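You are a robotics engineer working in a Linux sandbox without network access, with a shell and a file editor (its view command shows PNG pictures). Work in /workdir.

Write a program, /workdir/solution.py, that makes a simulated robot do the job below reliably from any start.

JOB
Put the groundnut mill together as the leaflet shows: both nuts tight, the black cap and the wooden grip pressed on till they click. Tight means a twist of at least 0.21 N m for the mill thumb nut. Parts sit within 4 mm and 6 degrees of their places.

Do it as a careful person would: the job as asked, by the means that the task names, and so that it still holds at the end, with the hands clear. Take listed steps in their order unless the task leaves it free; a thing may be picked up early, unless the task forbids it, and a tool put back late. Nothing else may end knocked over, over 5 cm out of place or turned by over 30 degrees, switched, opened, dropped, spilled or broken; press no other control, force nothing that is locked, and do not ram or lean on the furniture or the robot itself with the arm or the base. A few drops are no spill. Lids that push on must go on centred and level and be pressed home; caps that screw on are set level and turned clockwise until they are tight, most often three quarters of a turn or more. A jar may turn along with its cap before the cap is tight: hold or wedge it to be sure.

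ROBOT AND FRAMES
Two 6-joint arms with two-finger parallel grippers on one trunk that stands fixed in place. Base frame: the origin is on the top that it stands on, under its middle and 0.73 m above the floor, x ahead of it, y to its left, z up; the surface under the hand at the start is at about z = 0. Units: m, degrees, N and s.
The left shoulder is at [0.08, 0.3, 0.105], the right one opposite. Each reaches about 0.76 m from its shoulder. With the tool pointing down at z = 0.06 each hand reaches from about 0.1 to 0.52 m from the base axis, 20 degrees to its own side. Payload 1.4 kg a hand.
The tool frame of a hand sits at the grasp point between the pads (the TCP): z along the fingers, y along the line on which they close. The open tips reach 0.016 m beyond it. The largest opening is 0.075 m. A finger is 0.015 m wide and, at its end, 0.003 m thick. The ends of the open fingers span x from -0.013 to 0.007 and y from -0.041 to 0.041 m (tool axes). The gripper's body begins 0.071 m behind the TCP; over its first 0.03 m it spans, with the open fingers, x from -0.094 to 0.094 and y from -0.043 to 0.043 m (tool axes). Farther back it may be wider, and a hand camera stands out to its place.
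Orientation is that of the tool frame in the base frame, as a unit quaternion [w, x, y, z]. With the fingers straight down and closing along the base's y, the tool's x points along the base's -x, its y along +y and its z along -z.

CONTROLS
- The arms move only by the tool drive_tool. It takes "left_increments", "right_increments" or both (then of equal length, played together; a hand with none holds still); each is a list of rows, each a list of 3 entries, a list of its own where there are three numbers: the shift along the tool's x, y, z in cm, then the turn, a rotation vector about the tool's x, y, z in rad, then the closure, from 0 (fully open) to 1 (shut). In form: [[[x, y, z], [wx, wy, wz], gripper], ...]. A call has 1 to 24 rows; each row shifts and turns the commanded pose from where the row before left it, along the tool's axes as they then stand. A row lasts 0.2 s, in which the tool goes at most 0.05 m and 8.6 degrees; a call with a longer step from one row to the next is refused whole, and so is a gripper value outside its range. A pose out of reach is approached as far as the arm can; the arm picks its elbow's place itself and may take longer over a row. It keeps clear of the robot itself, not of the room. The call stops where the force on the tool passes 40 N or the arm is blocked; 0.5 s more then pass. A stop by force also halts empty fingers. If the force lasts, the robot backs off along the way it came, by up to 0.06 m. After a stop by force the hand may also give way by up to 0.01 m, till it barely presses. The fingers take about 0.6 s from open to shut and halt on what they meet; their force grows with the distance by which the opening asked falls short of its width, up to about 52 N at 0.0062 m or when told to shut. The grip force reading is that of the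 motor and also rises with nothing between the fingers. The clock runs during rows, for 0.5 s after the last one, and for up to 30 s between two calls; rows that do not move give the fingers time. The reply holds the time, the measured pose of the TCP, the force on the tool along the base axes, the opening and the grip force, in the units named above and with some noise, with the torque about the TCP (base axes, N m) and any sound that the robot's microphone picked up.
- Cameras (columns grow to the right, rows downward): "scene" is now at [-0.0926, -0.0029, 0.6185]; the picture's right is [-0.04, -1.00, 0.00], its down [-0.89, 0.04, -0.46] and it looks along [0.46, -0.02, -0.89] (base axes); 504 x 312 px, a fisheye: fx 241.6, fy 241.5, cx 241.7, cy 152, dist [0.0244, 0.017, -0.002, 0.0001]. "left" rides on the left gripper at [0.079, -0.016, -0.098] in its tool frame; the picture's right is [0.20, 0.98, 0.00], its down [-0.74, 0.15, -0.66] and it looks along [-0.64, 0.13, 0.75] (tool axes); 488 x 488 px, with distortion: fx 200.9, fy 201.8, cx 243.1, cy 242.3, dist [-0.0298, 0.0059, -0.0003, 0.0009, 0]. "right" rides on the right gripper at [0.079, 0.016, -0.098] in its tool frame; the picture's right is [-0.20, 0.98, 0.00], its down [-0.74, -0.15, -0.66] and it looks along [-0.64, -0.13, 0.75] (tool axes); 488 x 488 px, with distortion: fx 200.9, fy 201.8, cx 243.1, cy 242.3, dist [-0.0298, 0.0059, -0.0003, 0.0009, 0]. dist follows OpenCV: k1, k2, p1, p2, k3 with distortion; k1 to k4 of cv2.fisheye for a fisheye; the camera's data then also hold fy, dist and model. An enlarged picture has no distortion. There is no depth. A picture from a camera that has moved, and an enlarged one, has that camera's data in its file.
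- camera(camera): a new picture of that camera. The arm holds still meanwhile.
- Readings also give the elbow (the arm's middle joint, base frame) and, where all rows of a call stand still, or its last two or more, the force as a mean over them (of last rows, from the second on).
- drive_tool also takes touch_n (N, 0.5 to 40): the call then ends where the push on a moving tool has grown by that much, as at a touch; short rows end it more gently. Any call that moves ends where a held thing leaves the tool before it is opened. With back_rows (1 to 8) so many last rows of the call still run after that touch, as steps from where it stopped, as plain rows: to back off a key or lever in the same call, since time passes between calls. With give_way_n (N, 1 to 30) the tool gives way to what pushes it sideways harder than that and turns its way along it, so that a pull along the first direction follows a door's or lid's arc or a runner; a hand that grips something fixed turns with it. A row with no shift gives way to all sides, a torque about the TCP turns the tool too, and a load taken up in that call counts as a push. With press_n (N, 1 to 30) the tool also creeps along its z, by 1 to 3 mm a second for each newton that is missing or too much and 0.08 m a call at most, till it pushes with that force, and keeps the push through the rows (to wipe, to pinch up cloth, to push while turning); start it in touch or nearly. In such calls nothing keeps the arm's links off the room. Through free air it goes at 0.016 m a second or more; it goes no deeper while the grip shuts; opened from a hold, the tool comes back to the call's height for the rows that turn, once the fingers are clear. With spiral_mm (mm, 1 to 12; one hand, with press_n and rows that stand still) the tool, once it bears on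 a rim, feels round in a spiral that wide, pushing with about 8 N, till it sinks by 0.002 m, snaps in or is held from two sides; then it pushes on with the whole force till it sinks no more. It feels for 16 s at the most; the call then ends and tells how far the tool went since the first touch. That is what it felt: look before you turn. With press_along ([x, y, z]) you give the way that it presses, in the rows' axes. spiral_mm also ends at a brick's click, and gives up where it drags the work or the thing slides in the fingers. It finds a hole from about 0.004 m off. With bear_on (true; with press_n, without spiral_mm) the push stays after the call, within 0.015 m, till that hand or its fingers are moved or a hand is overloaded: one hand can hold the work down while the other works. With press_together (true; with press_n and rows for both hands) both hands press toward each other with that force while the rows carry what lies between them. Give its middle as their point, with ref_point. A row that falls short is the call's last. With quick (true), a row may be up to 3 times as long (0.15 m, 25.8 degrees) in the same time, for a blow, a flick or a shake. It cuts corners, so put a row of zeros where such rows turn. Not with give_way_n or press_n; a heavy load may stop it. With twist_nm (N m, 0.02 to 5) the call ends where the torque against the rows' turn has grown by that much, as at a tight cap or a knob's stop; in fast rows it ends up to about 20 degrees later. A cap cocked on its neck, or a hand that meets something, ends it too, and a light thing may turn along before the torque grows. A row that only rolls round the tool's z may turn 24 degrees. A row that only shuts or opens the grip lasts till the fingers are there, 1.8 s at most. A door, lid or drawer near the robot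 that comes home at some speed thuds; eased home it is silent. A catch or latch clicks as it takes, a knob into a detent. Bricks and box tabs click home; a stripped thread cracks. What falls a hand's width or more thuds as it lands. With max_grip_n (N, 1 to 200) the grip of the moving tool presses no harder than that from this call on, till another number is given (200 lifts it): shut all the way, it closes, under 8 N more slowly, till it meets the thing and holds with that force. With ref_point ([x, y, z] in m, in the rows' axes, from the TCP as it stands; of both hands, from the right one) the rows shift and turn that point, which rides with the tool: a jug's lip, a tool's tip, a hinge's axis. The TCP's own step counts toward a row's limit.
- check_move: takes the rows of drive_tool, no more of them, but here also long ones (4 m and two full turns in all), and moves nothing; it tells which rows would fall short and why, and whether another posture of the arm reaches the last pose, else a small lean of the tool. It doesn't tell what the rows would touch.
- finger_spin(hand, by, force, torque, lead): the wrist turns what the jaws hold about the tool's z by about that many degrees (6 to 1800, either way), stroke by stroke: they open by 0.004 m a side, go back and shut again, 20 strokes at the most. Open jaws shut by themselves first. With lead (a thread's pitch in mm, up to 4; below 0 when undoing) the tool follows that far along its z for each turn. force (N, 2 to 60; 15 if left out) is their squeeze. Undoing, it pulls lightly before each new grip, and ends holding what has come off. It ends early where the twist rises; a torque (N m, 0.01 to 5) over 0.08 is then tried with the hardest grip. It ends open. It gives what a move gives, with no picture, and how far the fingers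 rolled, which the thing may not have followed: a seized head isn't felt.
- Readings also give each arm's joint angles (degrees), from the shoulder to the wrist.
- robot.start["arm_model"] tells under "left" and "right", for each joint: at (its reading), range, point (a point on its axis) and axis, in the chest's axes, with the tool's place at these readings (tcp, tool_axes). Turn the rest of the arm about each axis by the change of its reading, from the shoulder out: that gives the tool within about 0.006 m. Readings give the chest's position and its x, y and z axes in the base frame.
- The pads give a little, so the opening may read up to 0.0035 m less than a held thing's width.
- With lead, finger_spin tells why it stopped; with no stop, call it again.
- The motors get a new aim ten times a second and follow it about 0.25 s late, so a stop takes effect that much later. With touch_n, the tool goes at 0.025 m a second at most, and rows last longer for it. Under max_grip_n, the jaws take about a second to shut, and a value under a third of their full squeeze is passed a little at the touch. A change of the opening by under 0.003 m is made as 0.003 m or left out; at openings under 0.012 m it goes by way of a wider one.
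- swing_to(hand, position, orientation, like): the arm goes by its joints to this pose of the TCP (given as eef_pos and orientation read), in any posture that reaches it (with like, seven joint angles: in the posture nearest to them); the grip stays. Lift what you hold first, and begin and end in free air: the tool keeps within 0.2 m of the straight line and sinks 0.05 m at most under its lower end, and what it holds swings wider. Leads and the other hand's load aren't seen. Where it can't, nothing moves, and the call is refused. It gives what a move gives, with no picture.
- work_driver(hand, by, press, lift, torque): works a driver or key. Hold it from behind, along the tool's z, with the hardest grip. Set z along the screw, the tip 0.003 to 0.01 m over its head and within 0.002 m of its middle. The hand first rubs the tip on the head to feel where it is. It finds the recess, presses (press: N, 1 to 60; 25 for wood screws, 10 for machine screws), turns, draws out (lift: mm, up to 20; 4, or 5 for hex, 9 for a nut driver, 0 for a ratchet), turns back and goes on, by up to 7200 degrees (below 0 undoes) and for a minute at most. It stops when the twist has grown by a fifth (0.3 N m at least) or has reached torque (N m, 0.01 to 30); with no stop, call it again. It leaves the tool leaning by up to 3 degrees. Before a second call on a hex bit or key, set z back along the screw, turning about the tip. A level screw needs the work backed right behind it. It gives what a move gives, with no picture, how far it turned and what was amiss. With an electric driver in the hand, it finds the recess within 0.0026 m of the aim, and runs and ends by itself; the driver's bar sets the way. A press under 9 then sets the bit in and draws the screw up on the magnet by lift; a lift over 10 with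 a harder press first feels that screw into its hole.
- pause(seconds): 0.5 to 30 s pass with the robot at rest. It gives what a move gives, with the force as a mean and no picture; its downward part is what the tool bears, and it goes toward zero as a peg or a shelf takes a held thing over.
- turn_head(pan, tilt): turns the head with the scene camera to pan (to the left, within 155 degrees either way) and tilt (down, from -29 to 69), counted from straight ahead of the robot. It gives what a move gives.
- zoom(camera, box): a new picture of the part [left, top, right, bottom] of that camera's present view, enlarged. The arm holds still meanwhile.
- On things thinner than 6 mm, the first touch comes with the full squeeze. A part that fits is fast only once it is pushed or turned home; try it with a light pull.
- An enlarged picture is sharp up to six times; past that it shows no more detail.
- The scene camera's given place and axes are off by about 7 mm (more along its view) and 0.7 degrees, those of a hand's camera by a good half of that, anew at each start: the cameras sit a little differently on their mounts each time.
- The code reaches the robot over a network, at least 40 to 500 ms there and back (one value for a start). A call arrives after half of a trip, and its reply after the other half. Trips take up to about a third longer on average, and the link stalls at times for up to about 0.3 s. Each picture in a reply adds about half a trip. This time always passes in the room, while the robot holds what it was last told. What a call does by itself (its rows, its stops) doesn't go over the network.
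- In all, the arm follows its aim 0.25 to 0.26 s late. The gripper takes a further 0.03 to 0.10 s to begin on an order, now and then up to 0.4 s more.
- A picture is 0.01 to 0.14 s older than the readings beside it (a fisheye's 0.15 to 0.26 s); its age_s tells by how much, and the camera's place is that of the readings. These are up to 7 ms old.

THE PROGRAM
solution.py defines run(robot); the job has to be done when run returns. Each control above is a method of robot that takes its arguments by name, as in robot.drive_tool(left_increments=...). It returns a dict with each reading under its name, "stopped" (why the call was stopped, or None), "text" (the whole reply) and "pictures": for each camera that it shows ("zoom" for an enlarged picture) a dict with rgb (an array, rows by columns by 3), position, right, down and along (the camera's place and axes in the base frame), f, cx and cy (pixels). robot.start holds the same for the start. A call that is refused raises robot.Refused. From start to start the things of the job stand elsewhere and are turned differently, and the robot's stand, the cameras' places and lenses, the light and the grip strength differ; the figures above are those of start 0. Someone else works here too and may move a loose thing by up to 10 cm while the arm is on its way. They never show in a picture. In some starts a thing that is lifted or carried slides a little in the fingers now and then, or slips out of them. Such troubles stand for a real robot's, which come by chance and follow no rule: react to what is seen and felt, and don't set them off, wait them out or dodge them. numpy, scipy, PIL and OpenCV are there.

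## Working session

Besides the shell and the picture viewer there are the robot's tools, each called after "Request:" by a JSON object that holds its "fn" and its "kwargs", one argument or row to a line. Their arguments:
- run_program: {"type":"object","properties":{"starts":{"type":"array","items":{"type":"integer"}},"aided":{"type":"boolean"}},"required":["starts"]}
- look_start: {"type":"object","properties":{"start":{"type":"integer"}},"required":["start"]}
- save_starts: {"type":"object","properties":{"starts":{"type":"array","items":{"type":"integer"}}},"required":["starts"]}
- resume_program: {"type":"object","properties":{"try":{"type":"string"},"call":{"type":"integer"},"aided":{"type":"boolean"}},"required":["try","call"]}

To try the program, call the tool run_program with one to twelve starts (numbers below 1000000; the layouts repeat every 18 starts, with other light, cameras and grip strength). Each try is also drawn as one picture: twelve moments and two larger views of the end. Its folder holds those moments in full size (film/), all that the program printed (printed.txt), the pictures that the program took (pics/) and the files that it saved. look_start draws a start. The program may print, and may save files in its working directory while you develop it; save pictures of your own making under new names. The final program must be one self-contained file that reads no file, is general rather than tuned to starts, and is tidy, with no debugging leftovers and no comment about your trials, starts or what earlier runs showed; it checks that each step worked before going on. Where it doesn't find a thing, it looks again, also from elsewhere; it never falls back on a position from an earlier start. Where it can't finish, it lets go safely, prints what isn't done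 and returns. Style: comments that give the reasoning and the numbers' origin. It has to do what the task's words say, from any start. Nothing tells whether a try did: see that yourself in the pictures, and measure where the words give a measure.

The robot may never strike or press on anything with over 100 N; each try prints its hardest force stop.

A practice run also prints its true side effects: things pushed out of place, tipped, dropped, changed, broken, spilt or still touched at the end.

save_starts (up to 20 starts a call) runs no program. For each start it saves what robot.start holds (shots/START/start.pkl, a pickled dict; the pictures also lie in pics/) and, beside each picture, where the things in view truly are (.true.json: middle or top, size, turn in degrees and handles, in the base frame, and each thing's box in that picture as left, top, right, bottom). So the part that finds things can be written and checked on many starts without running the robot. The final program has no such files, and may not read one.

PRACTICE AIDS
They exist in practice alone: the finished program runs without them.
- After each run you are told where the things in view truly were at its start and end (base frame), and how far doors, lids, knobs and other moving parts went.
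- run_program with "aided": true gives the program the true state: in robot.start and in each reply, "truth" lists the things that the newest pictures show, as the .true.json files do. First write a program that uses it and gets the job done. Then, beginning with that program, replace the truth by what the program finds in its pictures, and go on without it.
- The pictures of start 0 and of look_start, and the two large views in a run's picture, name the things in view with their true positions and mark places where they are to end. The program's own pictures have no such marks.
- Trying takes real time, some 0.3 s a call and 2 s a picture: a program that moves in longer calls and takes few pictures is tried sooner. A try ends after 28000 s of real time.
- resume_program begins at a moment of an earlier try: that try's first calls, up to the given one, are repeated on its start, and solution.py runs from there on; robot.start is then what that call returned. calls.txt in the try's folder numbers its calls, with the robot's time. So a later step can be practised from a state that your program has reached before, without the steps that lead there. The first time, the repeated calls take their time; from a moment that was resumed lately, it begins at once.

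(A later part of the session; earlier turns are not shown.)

```bash
cd /workdir/dev; cat p9_plan.py pa_handle.py
```

```text
# ----------------------------------------------------------------------------
# Choosing the arm and the grasp with which to move a part.
# ----------------------------------------------------------------------------
class Move:
    """A part goes from `source` to `target` (its poses, each spun about its own axis to
    suit the grasp): onto its seat, which it enters turned by `twist`, or onto the table."""

    def __init__(self, merit, arm, grasp, source, target, twist=0.0, seat=None):
        self.merit, self.arm, self.grasp = merit, arm, grasp
        self.source, self.target, self.twist, self.seat = source, target, twist, seat

    def at(self, height, twist=0.0):
        """The part's pose over its target."""
        return shifted(self.target @ upright((0, 0, 0), twist), (height - self.target[2, 3]) * UP)


def approach(name, grasp, T):
    """The offset from which the hand goes straight to its grasp on a part at T."""
    tool = T @ grasp.tool
    if name == "spindle" and T[2, 2] > 0.9:
        return -0.045 * tool[:3, 2]
    if name == "hopper" and T[2, 2] > 0.9:
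        return 0.045 * T[:3, :3] @ grasp.up
    near = carry(T, KINDS[name].skin)
    near = near[np.linalg.norm((near - tool[:3, 3])[:, :2], axis=1) < 0.03]
    return UP * (near[:, 2].max() - tool[2, 3] + 0.035)


ENOUGH = 0.08  # the least merit with which a move is tried


def best_pair(picks, puts, grasps):
    """The grasp that serves best at both ends of a move, and its merit (None if none serves)."""
    both = np.minimum(picks, puts)
    merits = np.where(both > ENOUGH, both - [g.cost for g in grasps], -np.inf)
    i = int(np.argmax(merits + 0.2 * (picks + puts)))
    return i, merits[i] if both[i] > ENOUGH else None


class Planner(Table):
    def pick_merits(self, space, arm, name, T, grasps):
        """For each grasp, how well the arm can take the part from T, and in which spin."""
        spun = alike(KINDS[name], T)
        tools = spun[None] @ np.array([g.tool for g in grasps])[:, None]
        ways = np.zeros(tools.shape[:2] + (4, 3))
        for i, grasp in enumerate(grasps):
            way = T[:3, :3].T @ approach(name, grasp, T)
            ways[i] = np.array([0, 0.6, 1.3, 0])[:, None] * ((spun[:, :3, :3] @ way)[:, None] if T[2, 2] > 0.9
                                                           else T[:3, :3] @ way)
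        ways[..., 3, 2] = 0.058
        tools = np.repeat(tools[:, :, None], 4, 2)
        tools[..., :3, 3] += ways
        merits = space.merit(arm, tools, [g.gap for g in grasps]).min(2)
        # Of equally good ways, the one with the wrist straightest; the closing line level.
        q = np.nan_to_num(arm.joints(tools[:, :, 0]))
        merits = merits - 0.1 * np.abs(q[..., 5]) - (T[2, 2] < 0.9) * np.abs(tools[:, :, 0, 2, 1]) * (merits > 0) * merits
        return merits.max(1), spun[merits.argmax(1)]

    def seat_merits(self, space, arm, seat, grasps):
        """For each grasp, how well the arm can bring it to its seat,
        in which spin, and with which twist."""
        spun = alike(KINDS[seat.name], self.stand @ seat.place)
        heights = np.linspace(seat.top + 9 * MM, seat.release + 4 * MM, 4) - seat.height
        twists, shares = [0.0], [1, 1, 1, 1]
        if seat.name == "bridge":  # above the studs it is free to turn on the spindle
            twists, shares = np.array([0, -15, 15, -30, 30]) * DEG, [1, 0, 0, 0]
        if seat.name == "crank":  # it goes on as the hexagon stands, and then turns the spindle
            twist = wrap(yaw_of(self.fitted[1].T) - yaw_of(spun[0]), 60 * DEG)
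            twists, shares, heights = [twist, twist - np.sign(twist) * 60 * DEG], [1, 1, 0.5, 0], heights[[0, 3, 3, 3]]
        ways = np.array([[[shifted(T @ upright((0, 0, 0), twist * share), z * UP) for share, z in zip(shares, heights)]
                          for twist in twists] for T in spun])
        paths = ways @ np.array([g.tool for g in grasps])[:, None, None, None]
        roll = np.nan_to_num(arm.joints(paths[..., -1, :, :]))[..., 5]
        merits = space.merit(arm, paths, [g.width + 8 * MM for g in grasps]).min(-1)
        merits -= 0.1 * np.abs(roll) + 0.2 * np.abs(twists)
        spin, twist = np.divmod(merits.reshape(len(grasps), -1).argmax(1), len(twists))
        return merits.max((1, 2)), spun[spin], np.array(twists)[twist]

    def space_at(self, arm, part, step):
        """The free space as it will be when the given step begins."""
        earlier = SEATS[len(self.fitted):step]
        return self.space(arm, [part] + [p for seat in earlier for p in self.named(seat.name)],
                          [Part(seat.name, self.stand @ seat.place) for seat in earlier])

    def seat_ways(self, part, step):
        """For each arm: the space at that step, the grasps with which it can seat the part, and how."""
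        grasps, ways = np.array(grasps_for(part.name)), []
        for arm in self.arms:
            space = self.space_at(arm, part, step)
            merits, targets, twists = self.seat_merits(space, arm, SEATS[step], grasps)
            able = merits > ENOUGH
            if able.any():
                ways.append((arm, space, grasps[able], merits[able], targets[able], twists[able]))
        return ways

    def direct_move(self, part, T, step, ways):
        """The best way to take a part from T straight to its seat, or None."""
        moves = []
        for arm, space, grasps, puts, targets, twists in ways:
            picks, sources = self.pick_merits(space, arm, part.name, T, grasps)
            i, merit = best_pair(picks, puts, grasps)
            if merit is not None:
                moves.append(Move(merit, arm, grasps[i], sources[i], targets[i], twists[i], SEATS[step]))
        return max(moves, key=lambda move: move.merit, default=None)

    def free_spots(self, part, rest):
        """Poses on clear table in the head's sight, those in easy reach of both arms first."""
        spots = grid((0.14, -0.28), (0.5, min(self.left_edge - 0.08, 0.4)), 0.03)
        things = np.vstack([carry(self.stand, STAND_SKIN), self.clutter]
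                           + [carry(p.T, p.kind.skin) for p in self.loose if p is not part])
        room = cKDTree(things * [1, 1, 0]).query(spots)[0] - np.linalg.norm(
            (carry(rest, part.kind.corners) - carry(rest, part.kind.middle))[:, :2], axis=1).max() * (
            0.6 if part.name in ("crank", "bridge") else 1)
        eye = self.head.eye[:3, 3]
        seen = np.isinf(first_hit(self.scene(part), eye, unit(spots - eye)))
        worth = np.minimum(room, 0.05) - 0.1 * np.linalg.norm(spots - [0.3, 0, 0], axis=1)
        chosen = []
        for spot in spots[np.argsort(-worth)][((room > 0.012) & seen)[np.argsort(-worth)]]:
            if all(length(spot - other) > 0.05 for other in chosen):
                chosen.append(spot)
        period = part.kind.period if rest[2, 2] ** 2 > 0.9 else 2 * np.pi
        rest, tree = shifted(rest, -carry(rest, part.kind.middle) * [1, 1, 0]), cKDTree(things * [1, 1, 0])
        poses = [upright(spot, yaw) @ rest for spot in chosen for yaw in np.arange(0, period + 1e-6, 30 * DEG)]
        return [T for T in poses if tree.query(carry(T, part.kind.skin) * [1, 1, 0])[0].min() > 0.012]

    def staging_move(self, part, step, ways):
        """The best way to set a part down where it can go on to its seat from, or None."""
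        grasps, starts, best = np.array(grasps_for(part.name)), [], None
        for arm in self.arms:
            space = self.space(arm, [part])
            picks, sources = self.pick_merits(space, arm, part.name, part.T, grasps)
            able = np.argsort(-picks + [g.cost for g in grasps])[:min(np.sum(picks > ENOUGH), 40)]
            if len(able):
                starts.append((arm, space, grasps[able], picks[able], sources[able]))
        for tried, T in enumerate(self.free_spots(part, rests_of(part.name)[0])):
            if not starts or best and best.merit > 0.9 - 0.01 * tried:
                break
            onward = self.direct_move(part, T, step, ways)
            for arm, space, some, picks, sources in starts * bool(onward):
                puts, targets = self.pick_merits(space, arm, part.name, T, some)
                i, merit = best_pair(picks, puts, some)
                if merit is not None:
                    merit = min(merit, onward.merit) + 0.2 * (merit + onward.merit)
                    if best is None or merit > best.merit:
                        best = Move(merit, arm, some[i], sources[i], targets[i])
        return best

    def choose_move(self, part, step):
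        ways = self.seat_ways(part, step)
        direct = self.direct_move(part, part.T, step, ways)
        if direct and direct.merit > 0.3:
            return direct
        staging = self.staging_move(part, step, ways)
        if staging and (direct is None or staging.merit > 0.6):
            return staging
        if direct is None:
            raise Trouble(f"no arm can bring the {part.name} from where it lies")
        return direct

    def best_pick(self, part, step):
        """The best way to take hold of a part where it is, when the given step begins."""
        grasps, moves = grasps_for(part.name), []
        for arm in self.arms:
            picks, sources = self.pick_merits(self.space_at(arm, part, step), arm, part.name, part.T, grasps)
            i = best_pair(picks, picks, grasps)[0]
            moves.append(Move(picks[i], arm, grasps[i], sources[i], sources[i]))
        return max(moves, key=lambda move: move.merit)

    def early_move(self):
        """A part that the growing mill would put out of reach, and a move that fetches it now (else None)."""
        for step in range(len(self.fitted) + 1, len(SEATS)):
            for part in self.named(SEATS[step].name):
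                part.reach = part.reach or self.best_pick(part, step).merit
                if part.reach < 0.25 and self.best_pick(part, 0).merit > max(part.reach, ENOUGH) + 0.05:
                    move = self.staging_move(part, step, self.seat_ways(part, step))
                    if move:
                        return part, move
        return None


# ----------------------------------------------------------------------------
# Taking a part up, and putting it on its peg or on the table.
# ----------------------------------------------------------------------------
class Fitter(Planner):
    def take_hold(self, part, move):
        """Brings the hand to a part in stages, each aimed by a picture, and closes it."""
        arm, grasp = move.arm, move.grasp
        self.bring_out(arm)
        part.T = move.source
        way = approach(part.name, grasp, part.T)
        self.travel(arm, shifted(part.T @ grasp.tool, 1.3 * way), grasp.gap)
        self.sight(arm, part, rough=True)
        arm.settle(shifted(part.T @ grasp.tool, 0.75 * way), within=2 * MM)
        self.sight(arm, part)
        stopped = arm.line(shifted(part.T @ grasp.tool, 2 * MM * UP), touch_n=25)
        if stopped:
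            raise Trouble(f"the fingers did not get to the {part.name}: {stopped}")
        self.sight(arm, part)
        arm.settle(part.T @ grasp.tool, within=1 * MM)
        hold = Hold(arm, part, grasp, inverse(arm.tool) @ part.T)
        arm.set_gap(0)
        if hold.empty:
            raise Trouble(f"the fingers closed to {arm.opening / MM:.0f} mm on the {part.name}")
        # Closing has centred it and set it square to the pads.
        hold.T[1, 3] -= hold.point(grasp.point)[1]
        if part.name != "hopper":
            hold.T = turned_about(hold.T, swing(hold.T[:3, 2], hold.T[:3, 2] * [1, 0, 1]), hold.point(grasp.point))
        self.hold = hold

    def take(self, part, move):
        self.take_hold(part, move)
        stopped = move.arm.withdraw(0.058 * UP)
        self.see_hold()
        if stopped:
            raise Trouble(f"the {part.name} could not be lifted: {stopped}")

    def sight(self, arm, part, rough=False):
        """Corrects the arm's readings, and the part's turn, by how the hand's camera sees
        the part. The spindle is too slim for that; its holder serves instead."""
        mark = self.named("holder")[0] if part.name == "spindle" and part.T[2, 2] > 0.9 else part
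        kind, reach = mark.kind, 0.032 if rough else 0.008  # in a new posture a hand is up to 25 mm off
        view = arm.look(around(np.vstack([carry(p.T, p.kind.corners) for p in (mark, part)]), reach))
        lean = 1.0 if kind.size > 0.025 else 0.5 if rough else 0.2  # a small part shows too little of its tilt
        spread, guess, found = (0.4 * reach, np.array([lean, lean, 4]) * DEG), arm.tool, []
        for lean_by, yaw in [(0, 0), (-3, 0), (3, 0)] + [(0, a) for a in (-10, 10) if kind.period or mark.T[2, 2] < 0.9]:
            arm.is_at(turned_about(guess, lean_by * DEG * guess[:3, 1], mark.middle))
            view.eye = arm.tool @ arm.mount
            T, support = locate(view, kind.solids, turned_about(mark.T, yaw * DEG * UP, mark.middle),
                                self.scene(mark) + [arm.hand()], spread, reach, wide=rough)
            found.append((support - 0.05 * bool(found), T, arm.tool))
            if support > 0.55:
                break
        support, T, tool = max(found, key=lambda f: f[0])
        if support < (0.35 if rough else 0.3):
            arm.is_at(guess)
            self.loose = [p for p in self.loose if p not in (mark, part)]
            raise Trouble(f"the {mark.name} is not where it was")
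        # The part rests level, so a tilt in the picture is the hand's.
        tilt, middle = swing(T[:3, :3] @ mark.T[2, :3], UP), carry(T, kind.middle)
        arm.is_at(shifted(turned_about(tool, tilt, middle), mark.middle - middle))
        arm.learn(6 * MM, 4 * DEG)
        if kind.period or mark.T[2, 2] < 0.9:
            mark.T = turned_about(mark.T, UP * turn_of(T @ inverse(mark.T))[2], mark.middle)
        if mark is not part:
            view.eye = arm.tool @ arm.mount
            self.see_lean(view, part, [arm.hand()])

    def see_lean(self, view, spindle, others, upright_at=None):
        """Measures how the spindle leans in its bore. Its hexagon, whose turn is not known, is left out."""
        others = others + self.scene(spindle) + [(spindle.kind.solids[2:], spindle.T)]
        spindle.T = fit([view], spindle.kind.solids[:2], spindle.T, others,
                        (0.3 * MM, [0.8 * DEG, 0.8 * DEG, 1e-3]), upright_at, 3 * MM, np.array([0, 0, 0.015]))[0]

    def see_hold(self, view=None):
        """Measures how the part sits in the fingers."""
        hold = self.hold
        arm, kind, T, pivot = hold.arm, hold.part.kind, hold.T, hold.grasp.point
        if hold.empty:
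            raise Trouble(f"the {kind.name} has slipped out of the fingers")
        view = view or arm.look(around(carry(hold.pose, kind.corners), 6 * MM))
        eye, view.eye = view.eye, arm.mount
        fingers = [(hand_solids(arm.opening), np.eye(4))]
        spread = (np.array([1.5, 0.7, 1.5]) * MM, np.array([2, 3, 2]) * DEG)
        seen, support, _ = fit([view], kind.solids, T, fingers, spread, reach=2.5 * MM, pivot=pivot)
        if support < 0.45:  # it has slid between the pads, or turned on them
            turns = [(0, a, 0) for a in (0, -6, 6, -12, 12, -20, 20, -30, 30)]
            turns += [a * T[:3, :3] @ unit(np.cross(pivot, UP)) for a in (-16, -8, 8, 16) if kind.name == "hopper"]
            starts = sorted((slide_to_edges(view, kind.solids, turned_about(T, np.multiply(by, DEG), hold.point(pivot)),
                                            fingers, 0.012) for by in turns), key=lambda start: -start[1])
            spread = (np.array([8, 1, 8]) * MM, np.array([5, 20, 5]) * DEG)
            for start, _ in starts[:3]:
                other = fit([view], kind.solids, start, fingers, spread, T, 3 * MM, pivot)
                if other[1] > support + 0.08:
                    seen, support, _ = other
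        if not kind.period:  # a round part's spin does not show
            seen = pose(seen[:3, 3], turn(swing(T[:3, 2], seen[:3, 2])) @ T[:3, :3])
        hold.T, view.eye = seen, eye

    def put_down(self, target):
        """Sets the held part on the table."""
        hold, arm = self.hold, self.hold.arm
        self.travel(arm, hold.tool_for(shifted(target, 0.035 * UP)))
        self.see_hold()
        arm.settle(hold.tool_for(shifted(target, 0.02 * UP)), within=3 * MM)
        arm.line(hold.tool_for(shifted(target, -3 * MM * UP)), 0.025, touch_n=20)
        self.see_hold()
        arm.set_gap(hold.grasp.gap)
        hold.part.T, hold.part.reach, self.hold = target, 1.0, None
        arm.withdraw(approach(hold.part.name, hold.grasp, target))

    # ---- putting on

    def see_peg(self, view, seat):
        """How far the top of the peg that takes a part is from where it should be. Seen in
        the same picture as the part, it makes up for what the bearings are off as well."""
        others = [self.hold.arm.hand()] + self.load()
        if seat.name == "nut":
            stud = STAND[6 if seat.place[0, 3] > 0 else 4]
            others += [([s for s in STAND if s is not stud], self.stand)] + self.scene()[1:]
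            return (fit([view], [stud], self.stand, others, (np.array([1.5, 1.5, 0.7]) * MM, 1e-3))[0] - self.stand)[:3, 3]
        if seat.name == "grip":
            crank, pin = self.fitted[CRANK], [PIN * MM, 0, 0.041]
            crank.T = max((fit([view], crank.kind.solids, start, self.scene(crank) + others,
                               (0.8 * MM, np.array([1, 1, 4]) * DEG), self.stand @ DROOPING, pivot=np.zeros(3))
                           for start in (crank.T, self.stand @ DROOPING)), key=lambda f: f[1])[0]
            return carry(crank.T, pin) - carry(self.stand @ SEATS[CRANK].place, pin)
        spindle = self.fitted[SPINDLE]
        self.see_lean(view, spindle, others, upright(self.stand[:3, 3] + SEATS[SPINDLE].height * UP, yaw_of(spindle.T)))
        return carry(spindle.T, [0, 0, 0.187]) - self.stand[:3, 3] - TIP * MM * UP

    def observe(self, seat=None):
        """One picture tells where the held part is over the stand, or over the peg of a seat. Returns its pose."""
        arm = self.hold.arm
        view = self.get_bearings(arm)
        self.see_hold(view)
        if seat:
            arm.is_at(shifted(arm.tool, -self.see_peg(view, seat)))
        return self.hold.pose

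    def line_up(self, goal, mouths, peg):
        """Brings the held part to a pose, by eye, above all its points `mouths`.
        The arm scatters by most of a millimetre from one move to the next."""
        hold = self.hold
        for attempt in range(6):
            T = self.observe(peg)
            miss = np.linalg.norm((carry(goal, mouths) - carry(T, mouths)) * [1, 1, 0.5], axis=1).max()
            if miss < (1.3 + 0.2 * attempt + 0.2 * (len(mouths) - 1)) * MM and angle_between(T[:3, 2], UP) < 1.5 * DEG:
                return
            hold.arm.settle(hold.tool_for(goal), hold.point(mouths.mean(0)))

    def pass_gate(self, goal, mouths, peg):
        """Starts the held part on a peg; `goal` is its pose as the two just meet. A nudge too
        short to build up a harmful force tries the way, and a picture tells whether it has sunk."""
        arm = self.hold.arm
        for x, y in ((0, 0), (0, 0), (1, 0), (-1, 0), (0, 1), (0, -1)):
            self.line_up(shifted(goal, np.array([1.5 * x, 1.5 * y, 3]) * MM), mouths, peg)
            point, down = self.hold.point(mouths.mean(0)), 0
            for depth in (11 * MM, 4 * MM):
                arm.nudge(point, -depth * UP, 3)
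                down, sunk = down + depth, goal[2, 3] - self.observe(peg)[2, 3]
                if sunk > 3.5 * MM:
                    return
                if sunk < 1 * MM:
                    break
            arm.nudge(point, down * UP, 2)
        raise Trouble(f"the {self.hold.part.name} does not go on")

    def start_on(self, move):
        """Takes the held part to the mill and through its gates."""
        hold, arm, seat = self.hold, move.arm, move.seat
        self.bring_out(arm)
        self.travel(arm, hold.tool_for(move.at(seat.top + 15 * MM, move.twist)))
        for height, mouths in seat.gates:
            twist = move.twist if height == seat.top else 0.0
            if self.observe()[2, 3] - height > 0.025:
                arm.line(hold.tool_for(move.at(height + 6 * MM, twist)), touch_n=15)
            else:
                arm.settle(hold.tool_for(move.at(height + 4 * MM, twist)), hold.point(mouths.mean(0)))
            self.pass_gate(move.at(height, twist), mouths, seat if len(mouths) == 1 and height > 0.1 else None)

    def lower(self, goal, tries=4):
        """Lowers the held part along its peg. Returns whether it has got to the goal.
        Where it binds, it is lifted a little and straightened first."""
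        hold = self.hold
        for attempt in range(tries):
            if attempt:
                hold.arm.line(hold.tool_for(shifted(goal, (short + 2 * MM) * UP)))
                self.observe()
            hold.arm.line(hold.tool_for(goal), 0.025, touch_n=12 + 4 * attempt)
            short = self.observe()[2, 3] - goal[2, 3]
            if short < 3.5 * MM:
                return True
        return False

    def let_go(self, move):
        """Opens the hand, lifts it clear of the mill and goes to where it sees the whole of it."""
        arm, seat, grasp, part = move.arm, move.seat, self.hold.grasp, self.hold.part
        roomy = self.space(arm).clearance(arm, arm.q[None], grasp.gap)[0] > 5 * MM
        arm.set_gap(grasp.gap if roomy else grasp.width + 10 * MM)
        part.T, self.hold = move.at(seat.height), None
        if part in self.loose:
            self.loose.remove(part)
            self.fitted.append(part)
        arm.withdraw(UP * (seat.top + 0.012 - seat.release))

    def rise_of(self, arm, part, highest):
        """Measures how far above its seat a part has come to rest, up to `highest`."""
        self.vantage(arm, 0.02)
        view = self.get_bearings(arm, also=[(part.kind.solids, shifted(part.T, highest * UP))])
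        others = self.scene(part) + [arm.hand()]
        fits = [fit([view], part.kind.solids, shifted(part.T, rise * UP), others, ([2 * MM, 2 * MM, 4 * MM], 1 * DEG),
                    reach=3 * MM, pivot=np.zeros(3)) for rise in np.arange(0, highest + 0.006, 0.006)]
        # A part that was felt to go down has to show clearly that it has not.
        T = max(fits, key=lambda f: f[1] + 0.1 * (f is fits[0]))[0]
        return T[2, 3] - part.T[2, 3]

    def back_off(self):
        """Takes each hand into free air: straight up, or if it is empty and that is better, backwards."""
        for arm in self.arms:
            load, space, paths = self.load_points(arm), self.space(arm), []
            if load is None and arm.gap < arm.opening + MM:
                arm.set_gap(arm.opening + 12 * MM)
            for way in [UP] + [-arm.tool[:3, 2]] * (load is None):
                path = arm.joints([shifted(arm.tool, far * way) for far in np.arange(0, 0.2, 0.01)])
                path = path[:max(np.argmin(np.r_[arm.linkage.slack(path), -1] > 0), 1)]
                room = space.clearance(arm, path, arm.opening, load)
                count = np.argmax(room > 0.012) + 1 if room.max() > 0.012 else len(path)
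                paths.append((np.minimum(room[:count] - 0.004, 0).sum() + min(room.max(), 0.012), path[1:count]))
            path = max(paths, key=lambda p: p[0])[1]
            if len(path):
                arm.follow(path)
```

```bash
cd /workdir/dev; cat pb_job.py; cat lg; cat pic
```

```text
# ----------------------------------------------------------------------------
# The job: the leaflet's steps, with the nuts, the crank, the cap and the grip.
# ----------------------------------------------------------------------------
PITCH = 1.25 * MM  # of the M8 studs
SWIVEL = 7 * DEG  # a row's turn
ON_PIN = pose((PIN * MM, 0, 15.3 * MM))  # where the grip rests on the crank until it is pressed


class Assembler(Fitter):
    def begin(self):
        """Folds the arms away, sets the hands' cameras right and surveys the table."""
        for arm in self.arms:
            self.travel(arm, pose([0.33, arm.tool[1, 3], 0.3], hand_axes(0, 50 * DEG)))
            self.park(arm)
            arm.find_mount()
        self.robot.turn_head(pan=8, tilt=54)
        self.head = View(self.robot.camera(camera="scene")["pictures"]["scene"])
        self.survey()

    def persist(self, action, *details, tries=6):
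        """Tries an action until it works, getting the hands free after each mishap."""
        for attempt in range(tries):
            try:
                return action(*details)
            except Trouble as trouble:
                print("Mishap:", trouble)
                self.forget_lost_part()
                self.back_off()
                if attempt == tries - 1:
                    raise

    def forget_lost_part(self):
        if self.hold and self.hold.empty:
            self.loose, self.hold = [p for p in self.loose if p is not self.hold.part], None

    def do_step(self, step):
        seat = SEATS[step]
        self.persist(self.fetch_early)
        self.persist(self.bring, step, tries=8)
        self.persist(self.check_seated, step, tries=3)
        if seat.name == "spindle" and any(self.missing(later.name) for later in SEATS[step + 1:]):
            self.persist(self.survey)  # in its holder it may have hidden something
        if seat.name == "nut":
            self.persist(self.tighten, self.fitted[step], seat, tries=3)
        if seat.name == "collar":
            self.persist(self.see_hexagon, tries=3)
        if seat.name == "grip":
            self.persist(self.squeeze, tries=4)
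        while seat.name in ("cap", "grip") and "pop" in self.sounds:
            self.sounds.clear()
            self.persist(self.reseat, CAP, tries=3)

    def fetch_early(self):
        if self.hold:
            self.resume_move()
        for part, self.move in iter(self.early_move, None):
            self.failures = 0
            self.take(part, self.move)
            self.resume_move()

    def bring(self, step):
        """Brings a part to its seat, by way of the table if no one grasp serves at both ends."""
        name = SEATS[step].name
        while len(self.fitted) == step:
            if self.hold:
                self.resume_move()
                continue
            if not self.named(name):
                self.survey()
            if not self.named(name):
                raise Trouble(f"the {name} does not show")
            part = self.named(name)[0]
            self.move, self.failures = self.choose_move(part, step), 0
            self.take(part, self.move)

    def resume_move(self):
        """Ends the move of the held part. If that keeps failing, it is put back to be taken anew."""
        move, self.failures = self.move, self.failures + 1
        if self.failures > 2 and self.hold.part.name != "spindle":
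            self.put_down(move.source)
        elif move.seat:
            self.start_on(move)
            self.send_home(move)
        else:
            self.put_down(move.target)

    def send_home(self, move):
        seat = move.seat
        if seat.name == "crank":
            self.engage(move)
        elif not self.lower(move.at(seat.release)):
            raise Trouble(f"the {seat.name} binds on its way down")
        if seat.name == "cap":
            self.press()
        self.let_go(move)

    def check_seated(self, step):
        part, seat = self.fitted[step], SEATS[step]
        rise = self.rise_of(self.arm_out(), part, seat.release - seat.height + 0.006)
        if rise > (11 if seat.name == "nut" else 4) * MM:  # a nut rests 7.5 mm up, where its thread begins
            self.reseat(step, rise)
            raise Trouble(f"the {seat.name} had stuck {rise / MM:.0f} mm above its place")

    def arm_out(self):
        return max(self.arms, key=lambda arm: np.abs(arm.q - PARK).max())

    def reseat(self, step, rise=0.0):
        """Takes hold of a part that is on its peg but not home, and sends it home."""
        part, seat = self.fitted[step], SEATS[step]
        part.T = shifted(self.stand @ seat.place, rise * UP)
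        move = self.best_pick(part, 0)
        move.seat = seat
        if move.merit < ENOUGH:
            raise Trouble(f"no hand gets at the {seat.name} on the mill")
        self.take_hold(part, move)
        try:
            self.observe()
            self.send_home(move)
        finally:
            if self.hold:
                self.let_go(move)

    # ---- the nuts

    def widest_swivel(self, nut):
        """The arm and the tool poses, a row apart and clockwise, with which the nut
        can be turned farthest in one stroke. No arm can point straight down this high
        up, so the tilted hand swivels round the stud, where finger_spin would roll it."""
        best = None, []
        for arm in self.arms:
            space = self.space(arm, [nut])
            ahead = np.arctan2(*(nut.T[:2, 3] - arm.linkage.base[:2])[::-1])
            spun = np.array([upright(nut.T[:3, 3], ahead + a) for a in np.arange(17, -18, -1) * SWIVEL])
            for tilt in (30, 24, 18, 12):
                tools = spun @ Grasp((0, 0, 13), 0, tilt, 29.2, depth=7).tool
                able = space.merit(arm, lifted(tools, [0, 8 * MM, 35 * MM]), 0.044).min(1) > 0.15
                runs = np.split(np.arange(len(tools)), np.flatnonzero(np.diff(able)) + 1)
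                run = max((run for run in runs if able[run[0]]), key=len, default=[])[:19]
                if len(run) > len(best[1]):
                    best = arm, tools[run]
        if len(best[1]) < 8:
            raise Trouble("no arm has room to turn the nut")
        return best

    def tighten(self, nut, seat):
        """Screws a nut down, stroke by stroke, and then twists it tight."""
        arm, tools = self.widest_swivel(nut)
        self.bring_out(arm)
        rise, at, gap = self.rise_of(arm, nut, 8 * MM), len(tools) // 2, 0.044
        self.travel(arm, shifted(tools[at], (rise + 0.03) * UP), gap)
        for above in (0.012, 0.0):
            self.get_bearings(arm)
            arm.settle(shifted(tools[at], (rise + above) * UP))
        self.get_bearings(arm)
        sag, firm, turned = arm.sag, 0, 0.0
        while firm < 3:
            if turned > 2 * np.pi * 10:  # six turns take it down
                raise Trouble("the nut does not get tight")
            path = lifted(tools, [rise])[:, 0]
            arm.through(path[at::-1], gap=gap, sag=sag)
            arm.settle(path[0], within=1.5 * MM)
            sag = arm.sag
            if firm:
                # The arm overruns a stop and then pulls the nut back, so the last twists are slow.
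                path = [turned_about(path[0], -a * UP, nut.T[:3, 3]) for a in np.arange(0, 45, 2) * DEG]
            stopped = arm.through(path[1:], gap=0, twist_nm=0.45 if firm else 0.25)
            angle = -turn_of(arm.tool @ inverse(tools[0]))[2]
            at, turned = int(np.clip(round(angle / SWIVEL), 0, len(tools) - 1)), turned + max(angle, SWIVEL)
            rise = max(rise - PITCH * angle / (2 * np.pi), 0)
            # It is tight when two slow twists running are stopped, the second almost at once.
            firm = 0 if not stopped else firm + 1 if firm < 2 or angle < 12 * DEG else firm
        arm.set_gap(gap)
        arm.withdraw(0.04 * UP)
        if self.rise_of(arm, nut, 8 * MM) > 3 * MM:
            raise Trouble("the nut is hard to turn before it is down")

    # ---- the crank

    def see_hexagon(self):
        """Measures how the spindle's hexagon is turned."""
        arm, spindle = self.arm_out(), self.fitted[SPINDLE]
        view = arm.look(around(carry(spindle.T, [[0, 0, 0.175]]), 0.016))
        others = self.scene(spindle) + [arm.hand()]
        fits = [fit([view], spindle.kind.solids[1:], upright(spindle.T[:3, 3], yaw), others,
                    (1.5 * MM, np.array([0.2, 0.2, 4]) * DEG), reach=1.5 * MM) for yaw in np.arange(0, 60, 5) * DEG]
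        spindle.T = upright(spindle.T[:3, 3], yaw_of(max(fits, key=lambda f: f[1])[0]))

    def engage(self, move):
        """Lowers the crank over the hexagon and turns it, spindle and all, to its place."""
        hold, arm, height = self.hold, move.arm, move.seat.release
        for more in np.array([0, 12, -12, 24, -24, 36, -36]) * DEG * -np.sign(move.twist):
            twist = move.twist + more
            if more:
                arm.line(hold.tool_for(move.at(TIP * MM - 7 * MM, twist)))
                self.observe()
            if self.lower(move.at(height, twist), tries=1):
                break
            arm.nudge(hold.point(), 6 * MM * UP)
        else:
            raise Trouble("the crank does not go over the hexagon")
        for attempt in range(4):
            arm.through([hold.tool_for(move.at(height, twist * share))
                         for share in np.linspace(1, 0, int(abs(twist) / (4 * DEG)) + 2)[1:]])
            twist = wrap(yaw_of(self.observe()) - yaw_of(move.target))
            if abs(twist) < 1.5 * DEG:
                break

    # ---- the cap and the grip

    def press(self):
        """Presses the held cap down until it snaps home, and takes the force off again.
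        The arm stops itself at 40 N; a steeper rise carries it a little past that."""
        arm, point, relaxed = self.hold.arm, self.hold.point(), self.hold.arm.aim
        self.sounds.clear()
        for pace in (1, 2, 3):
            for _ in range(15 // pace):
                if arm.nudge(point, -2 * MM * pace * UP, 2, force=3.5 * pace) or "snap" in self.sounds:
                    break
            arm.send(np.linspace(arm.aim, relaxed, 5))
            if "snap" in self.sounds:
                return
            self.observe()
        raise Trouble("the cap does not click")

    def best_clamp(self):
        """The arm, and the tool's pose on the crank, with one open finger under the crank's end and the
        other over the grip. Coming along the crank is best: a chance touch then does not turn it."""
        crank = self.fitted[CRANK]
        clamps = [Grasp((PIN, 0, 35.6), 180 + h, 90, 71, depth=10, slant=s, cost=abs(h) / 100)
                  for h in range(-80, 81, 10) for s in (-90, 90)]
        tools = np.array([[crank.T @ c.tool @ pose((0, 0, -back)) for back in (0.008, 0.03, 0.06)] for c in clamps])
        merits = np.array([self.space(arm, [crank, self.fitted[GRIP]]).merit(arm, tools, WIDEST).min(1)
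                           for arm in self.arms])
        if merits.max() < ENOUGH:
            raise Trouble("no hand gets round the crank and its grip")
        merits = np.where(merits >= ENOUGH, np.minimum(merits, 0.4) - [c.cost for c in clamps], -np.inf)
        arm, clamp = np.unravel_index(np.argmax(merits), merits.shape)
        return self.arms[arm], clamps[clamp].tool

    def see_handle(self, arm):
        """Measures how the crank with its grip is turned and droops. Returns the crank's pose."""
        crank, grip = self.fitted[CRANK], self.fitted[GRIP]
        handle = crank.kind.solids + [Placed(grip.kind.solids, ON_PIN)]
        self.get_bearings(arm)
        view = arm.look(around(carry(crank.T @ ON_PIN, grip.kind.corners), 0.02))
        T, support = max((locate(view, handle, turned_about(crank.T, a * DEG * UP, crank.T[:3, 3]),
                                 self.scene(crank, grip) + [arm.hand()], (2 * MM, np.array([1, 1, 3]) * DEG),
                                 6 * MM, np.zeros(3)) for a in (0, -6, 6)), key=lambda f: f[1])
        if support < 0.38:
            raise Trouble("the crank and its grip do not show")
        crank.T, grip.T = T, T @ ON_PIN
        return T

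    def squeeze(self):
        """Presses the grip home between the jaws. Pushing down on it instead would make
        the crank a lever that prises off the cap. The two just fit into the open jaws."""
        self.fitted[CRANK].T = self.stand @ DROOPING
        arm, clamp = self.best_clamp()
        tips = np.array([3, 0, 16]) * MM
        self.bring_out(arm)
        self.travel(arm, self.stand @ DROOPING @ clamp @ pose((0, 0, -0.06)), WIDEST)
        for back in (0.04, 0.028):
            arm.settle(self.see_handle(arm) @ clamp @ pose((0, 0, -back)), tips)
        for attempt in range(12):
            miss, forward = carry(self.see_handle(arm) @ clamp, tips) - carry(arm.tool, tips), arm.tool[:3, 2]
            ahead = miss @ forward
            if length(miss) < 2.5 * MM:
                break
            # With under 2 mm to spare above and below, the jaws go on only while they are at the right height.
            going = min(ahead, 10 * MM) if abs(miss @ arm.tool[:3, 1]) < 1.2 * MM or ahead < 12 * MM else 0
            arm.nudge(tips, miss + (going - ahead) * forward, 2)
        else:
            raise Trouble("the jaws do not get round the crank and its grip")
        heard = len(self.sounds)
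        for attempt in range(3):
            if "snap" not in self.sounds[heard:]:
                arm.set_gap(WIDEST)
                arm.set_gap(0)
        # While it is held, the crank is set straight along the bridge.
        end = [PIN * MM, 0, 0]
        arm.nudge(tips, (carry(self.stand @ DROOPING, end) - carry(self.see_handle(arm), end)) * [1, 1, 0], 2)
        arm.set_gap(WIDEST)
        arm.nudge(tips, -0.045 * arm.tool[:3, 2], 6)
        if "snap" not in self.sounds[heard:]:
            raise Trouble("the grip does not click")
#!/bin/bash
# lg RUN [from] [to] [grep -v pattern]
d=$(ls -d /workdir/runs/$1* | head -1)
awk -F'[][]' -v a=${2:-0} -v b=${3:-99999} '$2+0>=a && $2+0<=b' $d/log.txt | grep -Ev "${4:-  drive|get_bearings|see_hold|travel|   sag}" | sed 's/  */ /g' | cut -c1-${W:-170}
#!/usr/bin/env python
# pic RUN size cols pattern...
import sys,glob,cv2
sys.path.insert(0,'/workdir/dev'); from mont import mont
d=sorted(glob.glob('/workdir/runs/'+sys.argv[1]+'*'))[0]
fs=[f for p in sys.argv[4:] for f in sorted(glob.glob(d+'/'+p+'*'))]
mont([cv2.imread(f)[...,::-1] for f in fs],int(sys.argv[3]),int(sys.argv[2]),'/tmp/m.png',[f.split('/')[-1][:-4] for f in fs]); print(len(fs))
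```

```bash
cd /workdir; W=220 dev/lg 033_start2 760 870 "   sag|travel" | head -150
```

```text
[760] drive l 3 [407.1 80.6 227.7] F [ 6 -5 5] M [ 0.11 0.03 -0.04] o 20.7 g 56 
[761] drive l 2 [404.7 82.6 230.7] F [ 5 -4 4] M [ 0.1 0.04 -0.05] o 20.7 g 56 
[762] drive l 2 [404. 83.2 229.4] F [ 5 -5 5] M [ 0.06 0. -0.04] o 20.7 g 56 
[763] get_bearings stand sup 0.70 d [-0.15 -0.32 0.7 ] r [-0.13 0. 0.01]
[763] learn left [-0.79 -0.05 -0.06 -3.16 2.67 -0.29] [-20.96 -14.25 3.05] [-0.64 -0.31 -0.19]
[763] see_hold cap sup 0.76 d [-0.09 -0.02 0.21] r [-0.02 -0.16 0.02]
[763] see_lean peg sup 0.50 d [ 0. -0.02 -0. ] r [ 0.36 0.03 -0. ]
[763] PEG [ 0.08 -1.1 -0.01]
[763] OBS cap [ -0.19 1.41 220.46] lean [-0.64 0.13] yaw 0.3 TRUE [406, 72, 230] yaw -98 tilt 1
[764] drive l 2 [403.6 82.9 228.4] F [ 5 -6 4] M [ 0.07 0.06 -0.01] o 20.7 g 56 
[765] drive l 2 [403.7 82.3 229. ] F [-2 2 -4] M [ 0.09 0.03 -0.03] o 20.7 g 56 
[766] get_bearings stand sup 0.68 d [-0.18 0.99 -0.37] r [-0.01 0.06 -0.06]
[766] learn left [-0.8 -0.05 -0.05 -3.16 2.68 -0.3 ] [-20.85 -14.11 3.42] [-0.68 -0.37 -0.23]
[766] see_hold cap sup 0.77 d [-0.12 0.05 0.07] r [-0.07 -0.12 0.06]
[766] see_lean peg sup 0.50 d [ 0. -0.02 -0. ] r [0.38 0.04 0. ]
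[766] PEG [ 0.13 -1.16 -0. ]
[766] OBS cap [ -0.54 0.81 220.14] lean [-0.66 0.24] yaw 0.2 TRUE [405, 71, 230] yaw -98 tilt 1
[767] drive l 4 [403.8 81. 222. ] F [-2 2 0] M [ 0.09 0.05 -0.03] o 20.7 g 56 
[768] get_bearings stand sup 0.70 d [-0.48 0.26 -0.1 ] r [ 0.15 0.04 -0.11]
[768] learn left [-0.81 -0.04 -0.05 -3.17 2.69 -0.31] [-20.45 -13.13 3.51] [-0.64 -0.4 -0.4 ]
[768] see_hold cap sup 0.67 d [0.01 0.04 0.07] r [ 0.05 0.05 -0.04]
[768] see_lean peg sup 0.34 d [ 0. -0.01 -0. ] r [0.33 0.05 0. ]
[768] PEG [ 0.14 -1.02 -0. ]
[768] OBS cap [ -0.1 0.36 213.29] lean [ 0.08 -0.13] yaw 0.3 TRUE [406, 71, 223] yaw -98 tilt 0
[769] drive l 3 {'touch_n': 12} [404.3 80.7 215.6] F [ 2 -3 3] M [0.03 0.03 0.08] o 20.7 g 56 
[770] get_bearings stand sup 0.68 d [-0.07 1.45 -0.13] r [-0.04 0.08 -0.03]
[770] learn left [-0.82 -0.04 -0.05 -3.17 2.69 -0.31] [-20.52 -13.54 3.64] [-0.69 -0.48 -0.4 ]
[770] see_hold cap sup 0.66 d [0.29 0. 0.08] r [ 0.02 0.45 -0.01]
[770] OBS cap [ 0.23 -1.41 206.52] lean [ 0.44 -0.1 ] yaw -0.0 TRUE [406, 70, 217] yaw -98 tilt 0
[770] LOWERED True 0.0
[771] drive l 3 [404.7 80.3 214.3] F [ 1 -3 11] M [0.04 0. 0.07] o 20.7 g 56 
[772] drive l 3 [405.1 80.8 212.8] F [-1 -1 16] M [-0.01 -0.06 0.06] o 20.7 g 56 
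[773] drive l 3 [403.8 82.4 209.5] F [-2 0 19] M [ 0.01 -0.04 0.07] o 20.7 g 56 heard: snap
[774] drive l 5 [404.7 81.1 214.7] F [-3 2 -4] M [ 0.04 -0.1 0.04] o 20.7 g 56 
[775] drive l 1 [403.6 80.6 214.2] F [ 3 -3 3] M [0.05 0. 0.09] o 39.8 g 0 
[776] drive l 4 [400.3 82.6 234.6] F [-6 4 -6] M [-0.01 -0.09 0. ] o 39.8 g 0 
[777] drive l 10 [351. 118. 251.8] F [ 4 -3 5] M [-0.02 -0.04 0.07] o 39.8 g 0 
[778] get_bearings stand sup 0.71 d [ 0.64 0.64 -0.51] r [ 0.29 -0.44 0.01]
[778] learn left [-0.8 -0.04 -0.05 -3.17 2.68 -0.3 ] [-21.22 -14.25 4.15] [-0.26 -0.28 -0.65]
[778] RISE cap 0.9 TRUE [407, 70, 216] yaw -99 tilt 1
[778] #### saved 12 cpu 117
[778] === TAKE grip left merit 0.38 at [ 87.08 -143.08 13.42] head -179 tilt 11 -> head -20 tilt 90 pt [ 0. 0. 20.] twist 0 SEAT
[779] drive l 24 [192.8 -87.6 109.5] F [-2 6 -1] M [0.06 0.02 0.05] o 42.8 g 0 
[780] drive l 8 [ 115.6 -118. 71.7] F [-1 8 -2] M [0.02 0.05 0.04] o 42.8 g 0 
[781] sight grip sup 0.82 d [-6.01 -6.19 7.76] r [-0.01 0.7 0.36]
[781] learn left [-0.81 -0.02 -0.03 -3.17 2.69 -0.31] [-15.84 -8.2 -3.45] [-0.25 0.4 -0.52]
[782] drive l 4 [ 104.4 -118.9 54.2] F [-1 0 2] M [ 0.06 -0.05 -0.06] o 42.8 g 0 
[783] drive l 2 [ 107.2 -118.8 53.2] F [-1 1 2] M [ 0.07 -0.03 -0.07] o 42.8 g 0 
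[784] sight grip sup 0.79 d [ 0.74 0.73 -0.29] r [-0.01 0.74 0.08]
[784] learn left [-0.81 -0.04 -0.04 -3.18 2.69 -0.31] [-17.09 -8.86 -3.01] [-0.26 1.13 -0.39]
[785] drive l 4 {'touch_n': 25} [ 107.7 -117.5 23.5] F [-1 0 3] M [ 0.09 -0.04 0.08] o 42.8 g 0 
[786] sight grip sup 0.73 d [-0.56 -0.15 -0.74] r [ 0.01 -0.33 0.08]
[786] learn left [-0.81 -0.03 -0.03 -3.17 2.69 -0.31] [-16.48 -8.74 -2.33] [-0.26 0.8 -0.44]
[787] drive l 2 [ 109. -117.8 20.3] F [-1 7 0] M [0.03 0.01 0.06] o 42.8 g 0 
[788] drive l 2 [ 108.3 -117.8 20.4] F [-1 6 0] M [0.03 0.02 0. ] o 42.8 g 0 
[789] drive l 2 [ 108. -121.8 21.5] F [ 0 8 -1] M [-0.05 -0.04 0.05] o 42.8 g 0 
[790] drive l 2 [ 108.8 -119.6 20.1] F [ 1 -7 4] M [ 0.1 -0.01 0.05] o 42.6 g 0 
[791] drive l 1 [ 108.2 -118.9 19.6] F [1 0 0] M [-0.01 -0.04 0.07] o 23.0 g 56 
[792] drive l 7 [ 108.5 -112.2 74.7] F [ 0 0 -4] M [-0.01 -0.03 0.06] o 23.0 g 56 
[793] see_hold grip sup 0.69 d [-1.27 0.08 -1.16] r [-0. -0.55 0.04]
[794] drive l 24 [341.5 -55.3 197.4] F [ 3 -6 2] M [ 0.11 0. -0.1 ] o 23.0 g 56 
[795] drive l 14 [415.3 -11.9 248.5] F [-4 5 -2] M [0.15 0.06 0.05] o 23.0 g 56 
[796] get_bearings stand sup 0.49 d [-0.35 0.95 -0.88] r [-0.48 0.09 0.09]
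[797] get_bearings stand sup 0.54 d [12.77 -3.51 -5.97] r [-1.78 9.64 0.25]
[797] get_bearings stand sup 0.57 d [ 0.33 -2.55 0.48] r [-0.23 0.33 -0.14]
[797] learn left [-0.72 -0.08 -0.04 -3.21 2.64 -0.18] [-61.59 -13.3 1.64] [-0.08 -8.98 4.51]
[797] see_hold grip sup 0.67 d [-0.16 -0.22 0.52] r [-0. -0.09 0.44]
[797] OBS grip [-36.26 -89.99 243.8 ] lean [-9.81 -1.83] yaw -20.0 TRUE [409, -19, 271] yaw 178 tilt 1
[798] drive l 6 [451.7 -12.7 240.7] F [-6 4 -3] M [ 0. -0.1 0.01] o 23.0 g 56 
[799] drive l 2 [452.2 -13.6 240.1] F [-6 4 -3] M [-0.03 -0.12 0.03] o 23.0 g 57 
[800] get_bearings stand sup 0.33 d [11.9 3.08 -0.67] r [-1.29 5.12 0.07]
[800] get_bearings stand sup 0.38 d [ 3.33 -0.57 -0.02] r [ 0.39 1.35 -0.02]
[800] get_bearings stand sup 0.31 d [ 2.49 -0.74 -0.33] r [ 0.5 0.66 -0. ]
[801] get_bearings stand sup 0.35 d [-3.7 0. -2.54] r [-1.55 4.64 0.37]
[801] get_bearings stand sup 0.35 d [-0.04 -0.07 0.07] r [0.01 0.21 0.05]
[802] get_bearings stand sup 0.29 d [ 2.53 16.99 8.89] r [-0.15 0.85 -2.75]
[802] get_bearings stand sup 0.29 d [-0.84 0.55 -0.13] r [ 0.03 -0.78 -1.55]
[803] get_bearings stand sup 0.22 d [-6.83 -1.25 8.71] r [-5.65 1.01 -7.19]
[803] get_bearings stand sup 0.25 d [-9.19 8.38 5.81] r [1.02 1.81 1.1 ]
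[803] get_bearings stand sup 0.30 d [ 2.45 -0.07 -0.67] r [ 0.47 -0.21 0.78]
[803] TROUBLE the left hand's camera does not make out the stand
[804] drive l 3 [452.8 -14.5 258.2] F [ 0 0 -5] M [ 0. -0.11 0.04] o 23.0 g 56 
[805] drive l 24 [334.4 145.4 172.4] F [0 1 0] M [-0.11 0.01 0.06] o 21.6 g 56 
[806] drive l 2 [324. 161.9 171.5] F [ 0 -1 2] M [-0.05 0. 0.08] o 21.3 g 56 
[807] get_bearings stand sup 0.53 d [-37.96 -9.04 14.67] r [-3. -6.15 -5.27]
[807] get_bearings stand sup 0.68 d [-3.79 1.12 -3.8 ] r [-0.53 -1.77 0.01]
[807] get_bearings stand sup 0.68 d [-0.1 0.09 -0.01] r [-0.02 -0.04 -0.01]
[807] learn left [-0.59 -0.04 -0.01 -3.21 2.57 -0.12] [-21.86 -16.91 4.4 ] [-0.16 -0.45 -1.03]
[808] drive l 24 [417.5 -9.5 267.2] F [ 4 -5 2] M [ 0.11 0.08 -0.07] o 21.3 g 56 
[809] drive l 8 [414.6 -9. 248.2] F [1 1 3] M [ 0.12 0.01 -0.08] o 21.3 g 56 
[810] get_bearings stand sup 0.37 d [-0.63 1.64 3.25] r [-1.18 1.58 0.22]
[810] get_bearings stand sup 0.43 d [0.59 2.05 0.49] r [-0.58 0.28 0.15]
[811] get_bearings stand sup 0.32 d [-3.07 0.29 1.44] r [-0.75 0.73 -1.22]
[811] get_bearings stand sup 0.38 d [ 0.35 0.24 -0.01] r [-0.06 0.15 -0.04]
[812] get_bearings stand sup 0.40 d [ 2.86 2.62 -1.45] r [ 0.54 0.51 -1.69]
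[812] get_bearings stand sup 0.40 d [-2.04 0.79 0.7 ] r [-0.32 -0.09 0.05]
[813] get_bearings stand sup 0.57 d [-0.9 -5.3 -1.59] r [-2.55 -0.19 0.68]
[813] get_bearings stand sup 0.51 d [ 0.69 6.42 -0.23] r [0.54 0.25 0.09]
[813] get_bearings stand sup 0.47 d [0.66 0.41 0.08] r [-0.12 0.22 0.01]
[813] learn left [-0.99 -0.13 -0.08 -3.31 2.76 -0.53] [-23.81 -9.87 7.9 ] [ 3.63 -0.74 -2.19]
[813] see_hold grip sup 0.24 d [-0.88 -0.3 -0.16] r [-0.01 1.69 -0.01]
[813] see_hold grip sup 0.47 d [-7.22 -0.17 0.63] r [-0.02 4.36 -0.24]
[813] see_hold grip sup 0.52 d [-6.9 -0.03 -0.95] r [ -0.17 -14.01 0.84]
[813] see_hold grip sup 0.52 d [-6.89 -0.01 -0.92] r [ -0.16 -13.51 0.63]
[813] OBS grip [ -5.26 -86.49 255.3 ] lean [4.47 0.38] yaw -22.7 TRUE [408, -15, 279] yaw -176 tilt 15
[814] drive l 4 [420.5 -17.5 228.6] F [1 1 3] M [ 0. 0.08 -0.06] o 21.3 g 56 
[815] drive l 2 [419.8 -17.4 227.2] F [1 0 3] M [ 0.03 0.11 -0.01] o 21.3 g 56 
[816] get_bearings stand sup 0.11 d [0.09 2.11 0.83] r [-0.69 0.07 -0.06]
[817] get_bearings stand sup 0.62 d [-1.13 -8.06 2.16] r [-3.09 0.72 -4.53]
[817] get_bearings stand sup 0.65 d [-0.07 0. -0.01] r [ 0. 0.02 -0.13]
[817] learn left [-0.72 -0.06 -0.04 -3.24 2.64 -0.27] [-18.74 -10.94 1.02] [-0.66 -0.4 0.98]
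[817] see_hold grip sup 0.41 d [-0.3 0.08 -0.18] r [-0.06 -1.11 -0.97]
[817] see_hold grip sup 0.53 d [-1.04 -0.02 0.28] r [ 0.02 -5.51 -1.14]
[817] see_hold grip sup 0.53 d [-1.04 -0.02 0.27] r [ 0.02 -5.55 -1.12]
[817] see_hold grip sup 0.50 d [ 3.19 0.35 -10.43] r [ 0.2 12.3 0.81]
[817] see_peg crank sup 0.09 d [-0.47 0.7 -0.79] r [ 1.09 -0.15 3.42]
[817] see_peg crank sup 0.09 d [-0.48 0.74 -0.79] r [ 1.1 -0.1 3.36]
[817] PEG [ 5.09 -1.55 -6.05]
[817] OBS grip [ 3.35 -90.83 234.71] lean [-5.61 -1.07] yaw -15.6 TRUE [411, -21, 258] yaw -173 tilt 20
[818] drive l 3 [415.6 -20.3 223.6] F [-1 0 -4] M [-0.02 -0.07 0.04] o 21.3 g 56 
[819] drive l 2 [415.4 -18.7 224.7] F [ 4 -5 1] M [ 0.01 -0.06 -0.01] o 21.3 g 56 
[820] drive l 2 [414.9 -17.9 226.5] F [ 3 -4 0] M [ 0. -0.04 0.02] o 21.3 g 56 
[821] get_bearings stand sup 0.35 d [-12.05 0.15 6.85] r [0.53 0.16 0.63]
[821] get_bearings stand sup 0.53 d [ 8.1 2.59 -0.12] r [-0.41 -0.41 -0.4 ]
[821] get_bearings stand sup 0.52 d [-0.13 0.08 0.05] r [-0.05 -0.02 -0.02]
[821] learn left [-0.38 0.03 0.04 -3.17 2.5 0.06] [-21.27 -14.83 0.53] [-0.23 -0.22 0.46]
[821] see_hold grip sup 0.40 d [-0.37 -0.24 0.85] r [-0.03 0.35 1.41]
[821] see_hold grip sup 0.73 d [-0.78 0.21 0.12] r [ -0.42 -15.28 1.46]
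[821] see_hold grip sup 0.72 d [-0.78 0.2 0.12] r [ -0.43 -15.3 1.46]
[821] see_hold grip sup 0.73 d [-0.78 0.2 0.12] r [ -0.42 -15.27 1.46]
[821] see_peg crank sup 0.18 d [-1.28 0.81 -1.32] r [1.85 0.03 3.12]
[821] see_peg crank sup 0.17 d [-1.32 0.78 -1.34] r [ 2.14 -0.51 1.02]
[821] PEG [ 3.98 -1.95 -7.83]
[821] OBS grip [ 4.24 -96.31 236.78] lean [-13.99 4.39] yaw -20.9 TRUE [409, -25, 257] yaw -179 tilt 14
[822] drive l 5 [411.3 -14.6 229.8] F [-4 4 -4] M [-0.03 -0.07 0.06] o 21.3 g 56 
[823] drive l 2 [408.8 -14. 224.8] F [ 2 -2 2] M [ 0.03 -0.02 -0.01] o 21.3 g 56 
[824] drive l 2 [409.1 -13.8 225.2] F [-2 2 -3] M [-0.03 -0.06 0.01] o 21.3 g 56 
[825] drive l 2 [410. -13.2 227.2] F [-2 2 -4] M [-0.02 -0.09 0.02] o 21.3 g 56 
[826] get_bearings stand sup 0.61 d [-4.59 3.67 7.41] r [-0.46 -0.33 -0.39]
[826] get_bearings stand sup 0.63 d [ 0.03 -0. -0.05] r [ 0.01 -0.02 -0.01]
[826] learn left [-0.31 0.01 0.04 -3.17 2.49 0.13] [-21.14 -16.83 1.13] [-0.65 0.24 0.57]
[826] see_hold grip sup 0.61 d [ 0.11 0.15 -0.06] r [-0.08 0.13 0.28]
[826] see_peg crank sup 0.18 d [-0.34 0.44 -0.62] r [ 0.92 -0.24 4.14]
[826] see_peg crank sup 0.19 d [-0.38 0.1 -0.23] r [-0.94 -0.68 -1.62]
[826] PEG [-3.53 -1.01 -2.1 ]
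[826] OBS grip [ 7.84 -95.06 228.11] lean [ 0.51 -0.62] yaw -19.7 TRUE [411, -25, 256] yaw -178 tilt 1
[827] drive l 2 [401.8 -10.5 229.5] F [ 2 -1 -3] M [ 0.04 -0.03 -0.06] o 21.3 g 56 
[828] drive l 2 [402.1 -12.2 234.7] F [ 2 -1 0] M [ 0.03 0.01 -0.06] o 21.3 g 56 
[829] drive l 2 [401.9 -10.8 231.7] F [ 3 -3 2] M [ 0.05 0.02 -0.04] o 21.3 g 56 
[830] get_bearings stand sup 0.62 d [ 2.07 -0.05 2.28] r [-0.01 -0.07 -0.19]
```

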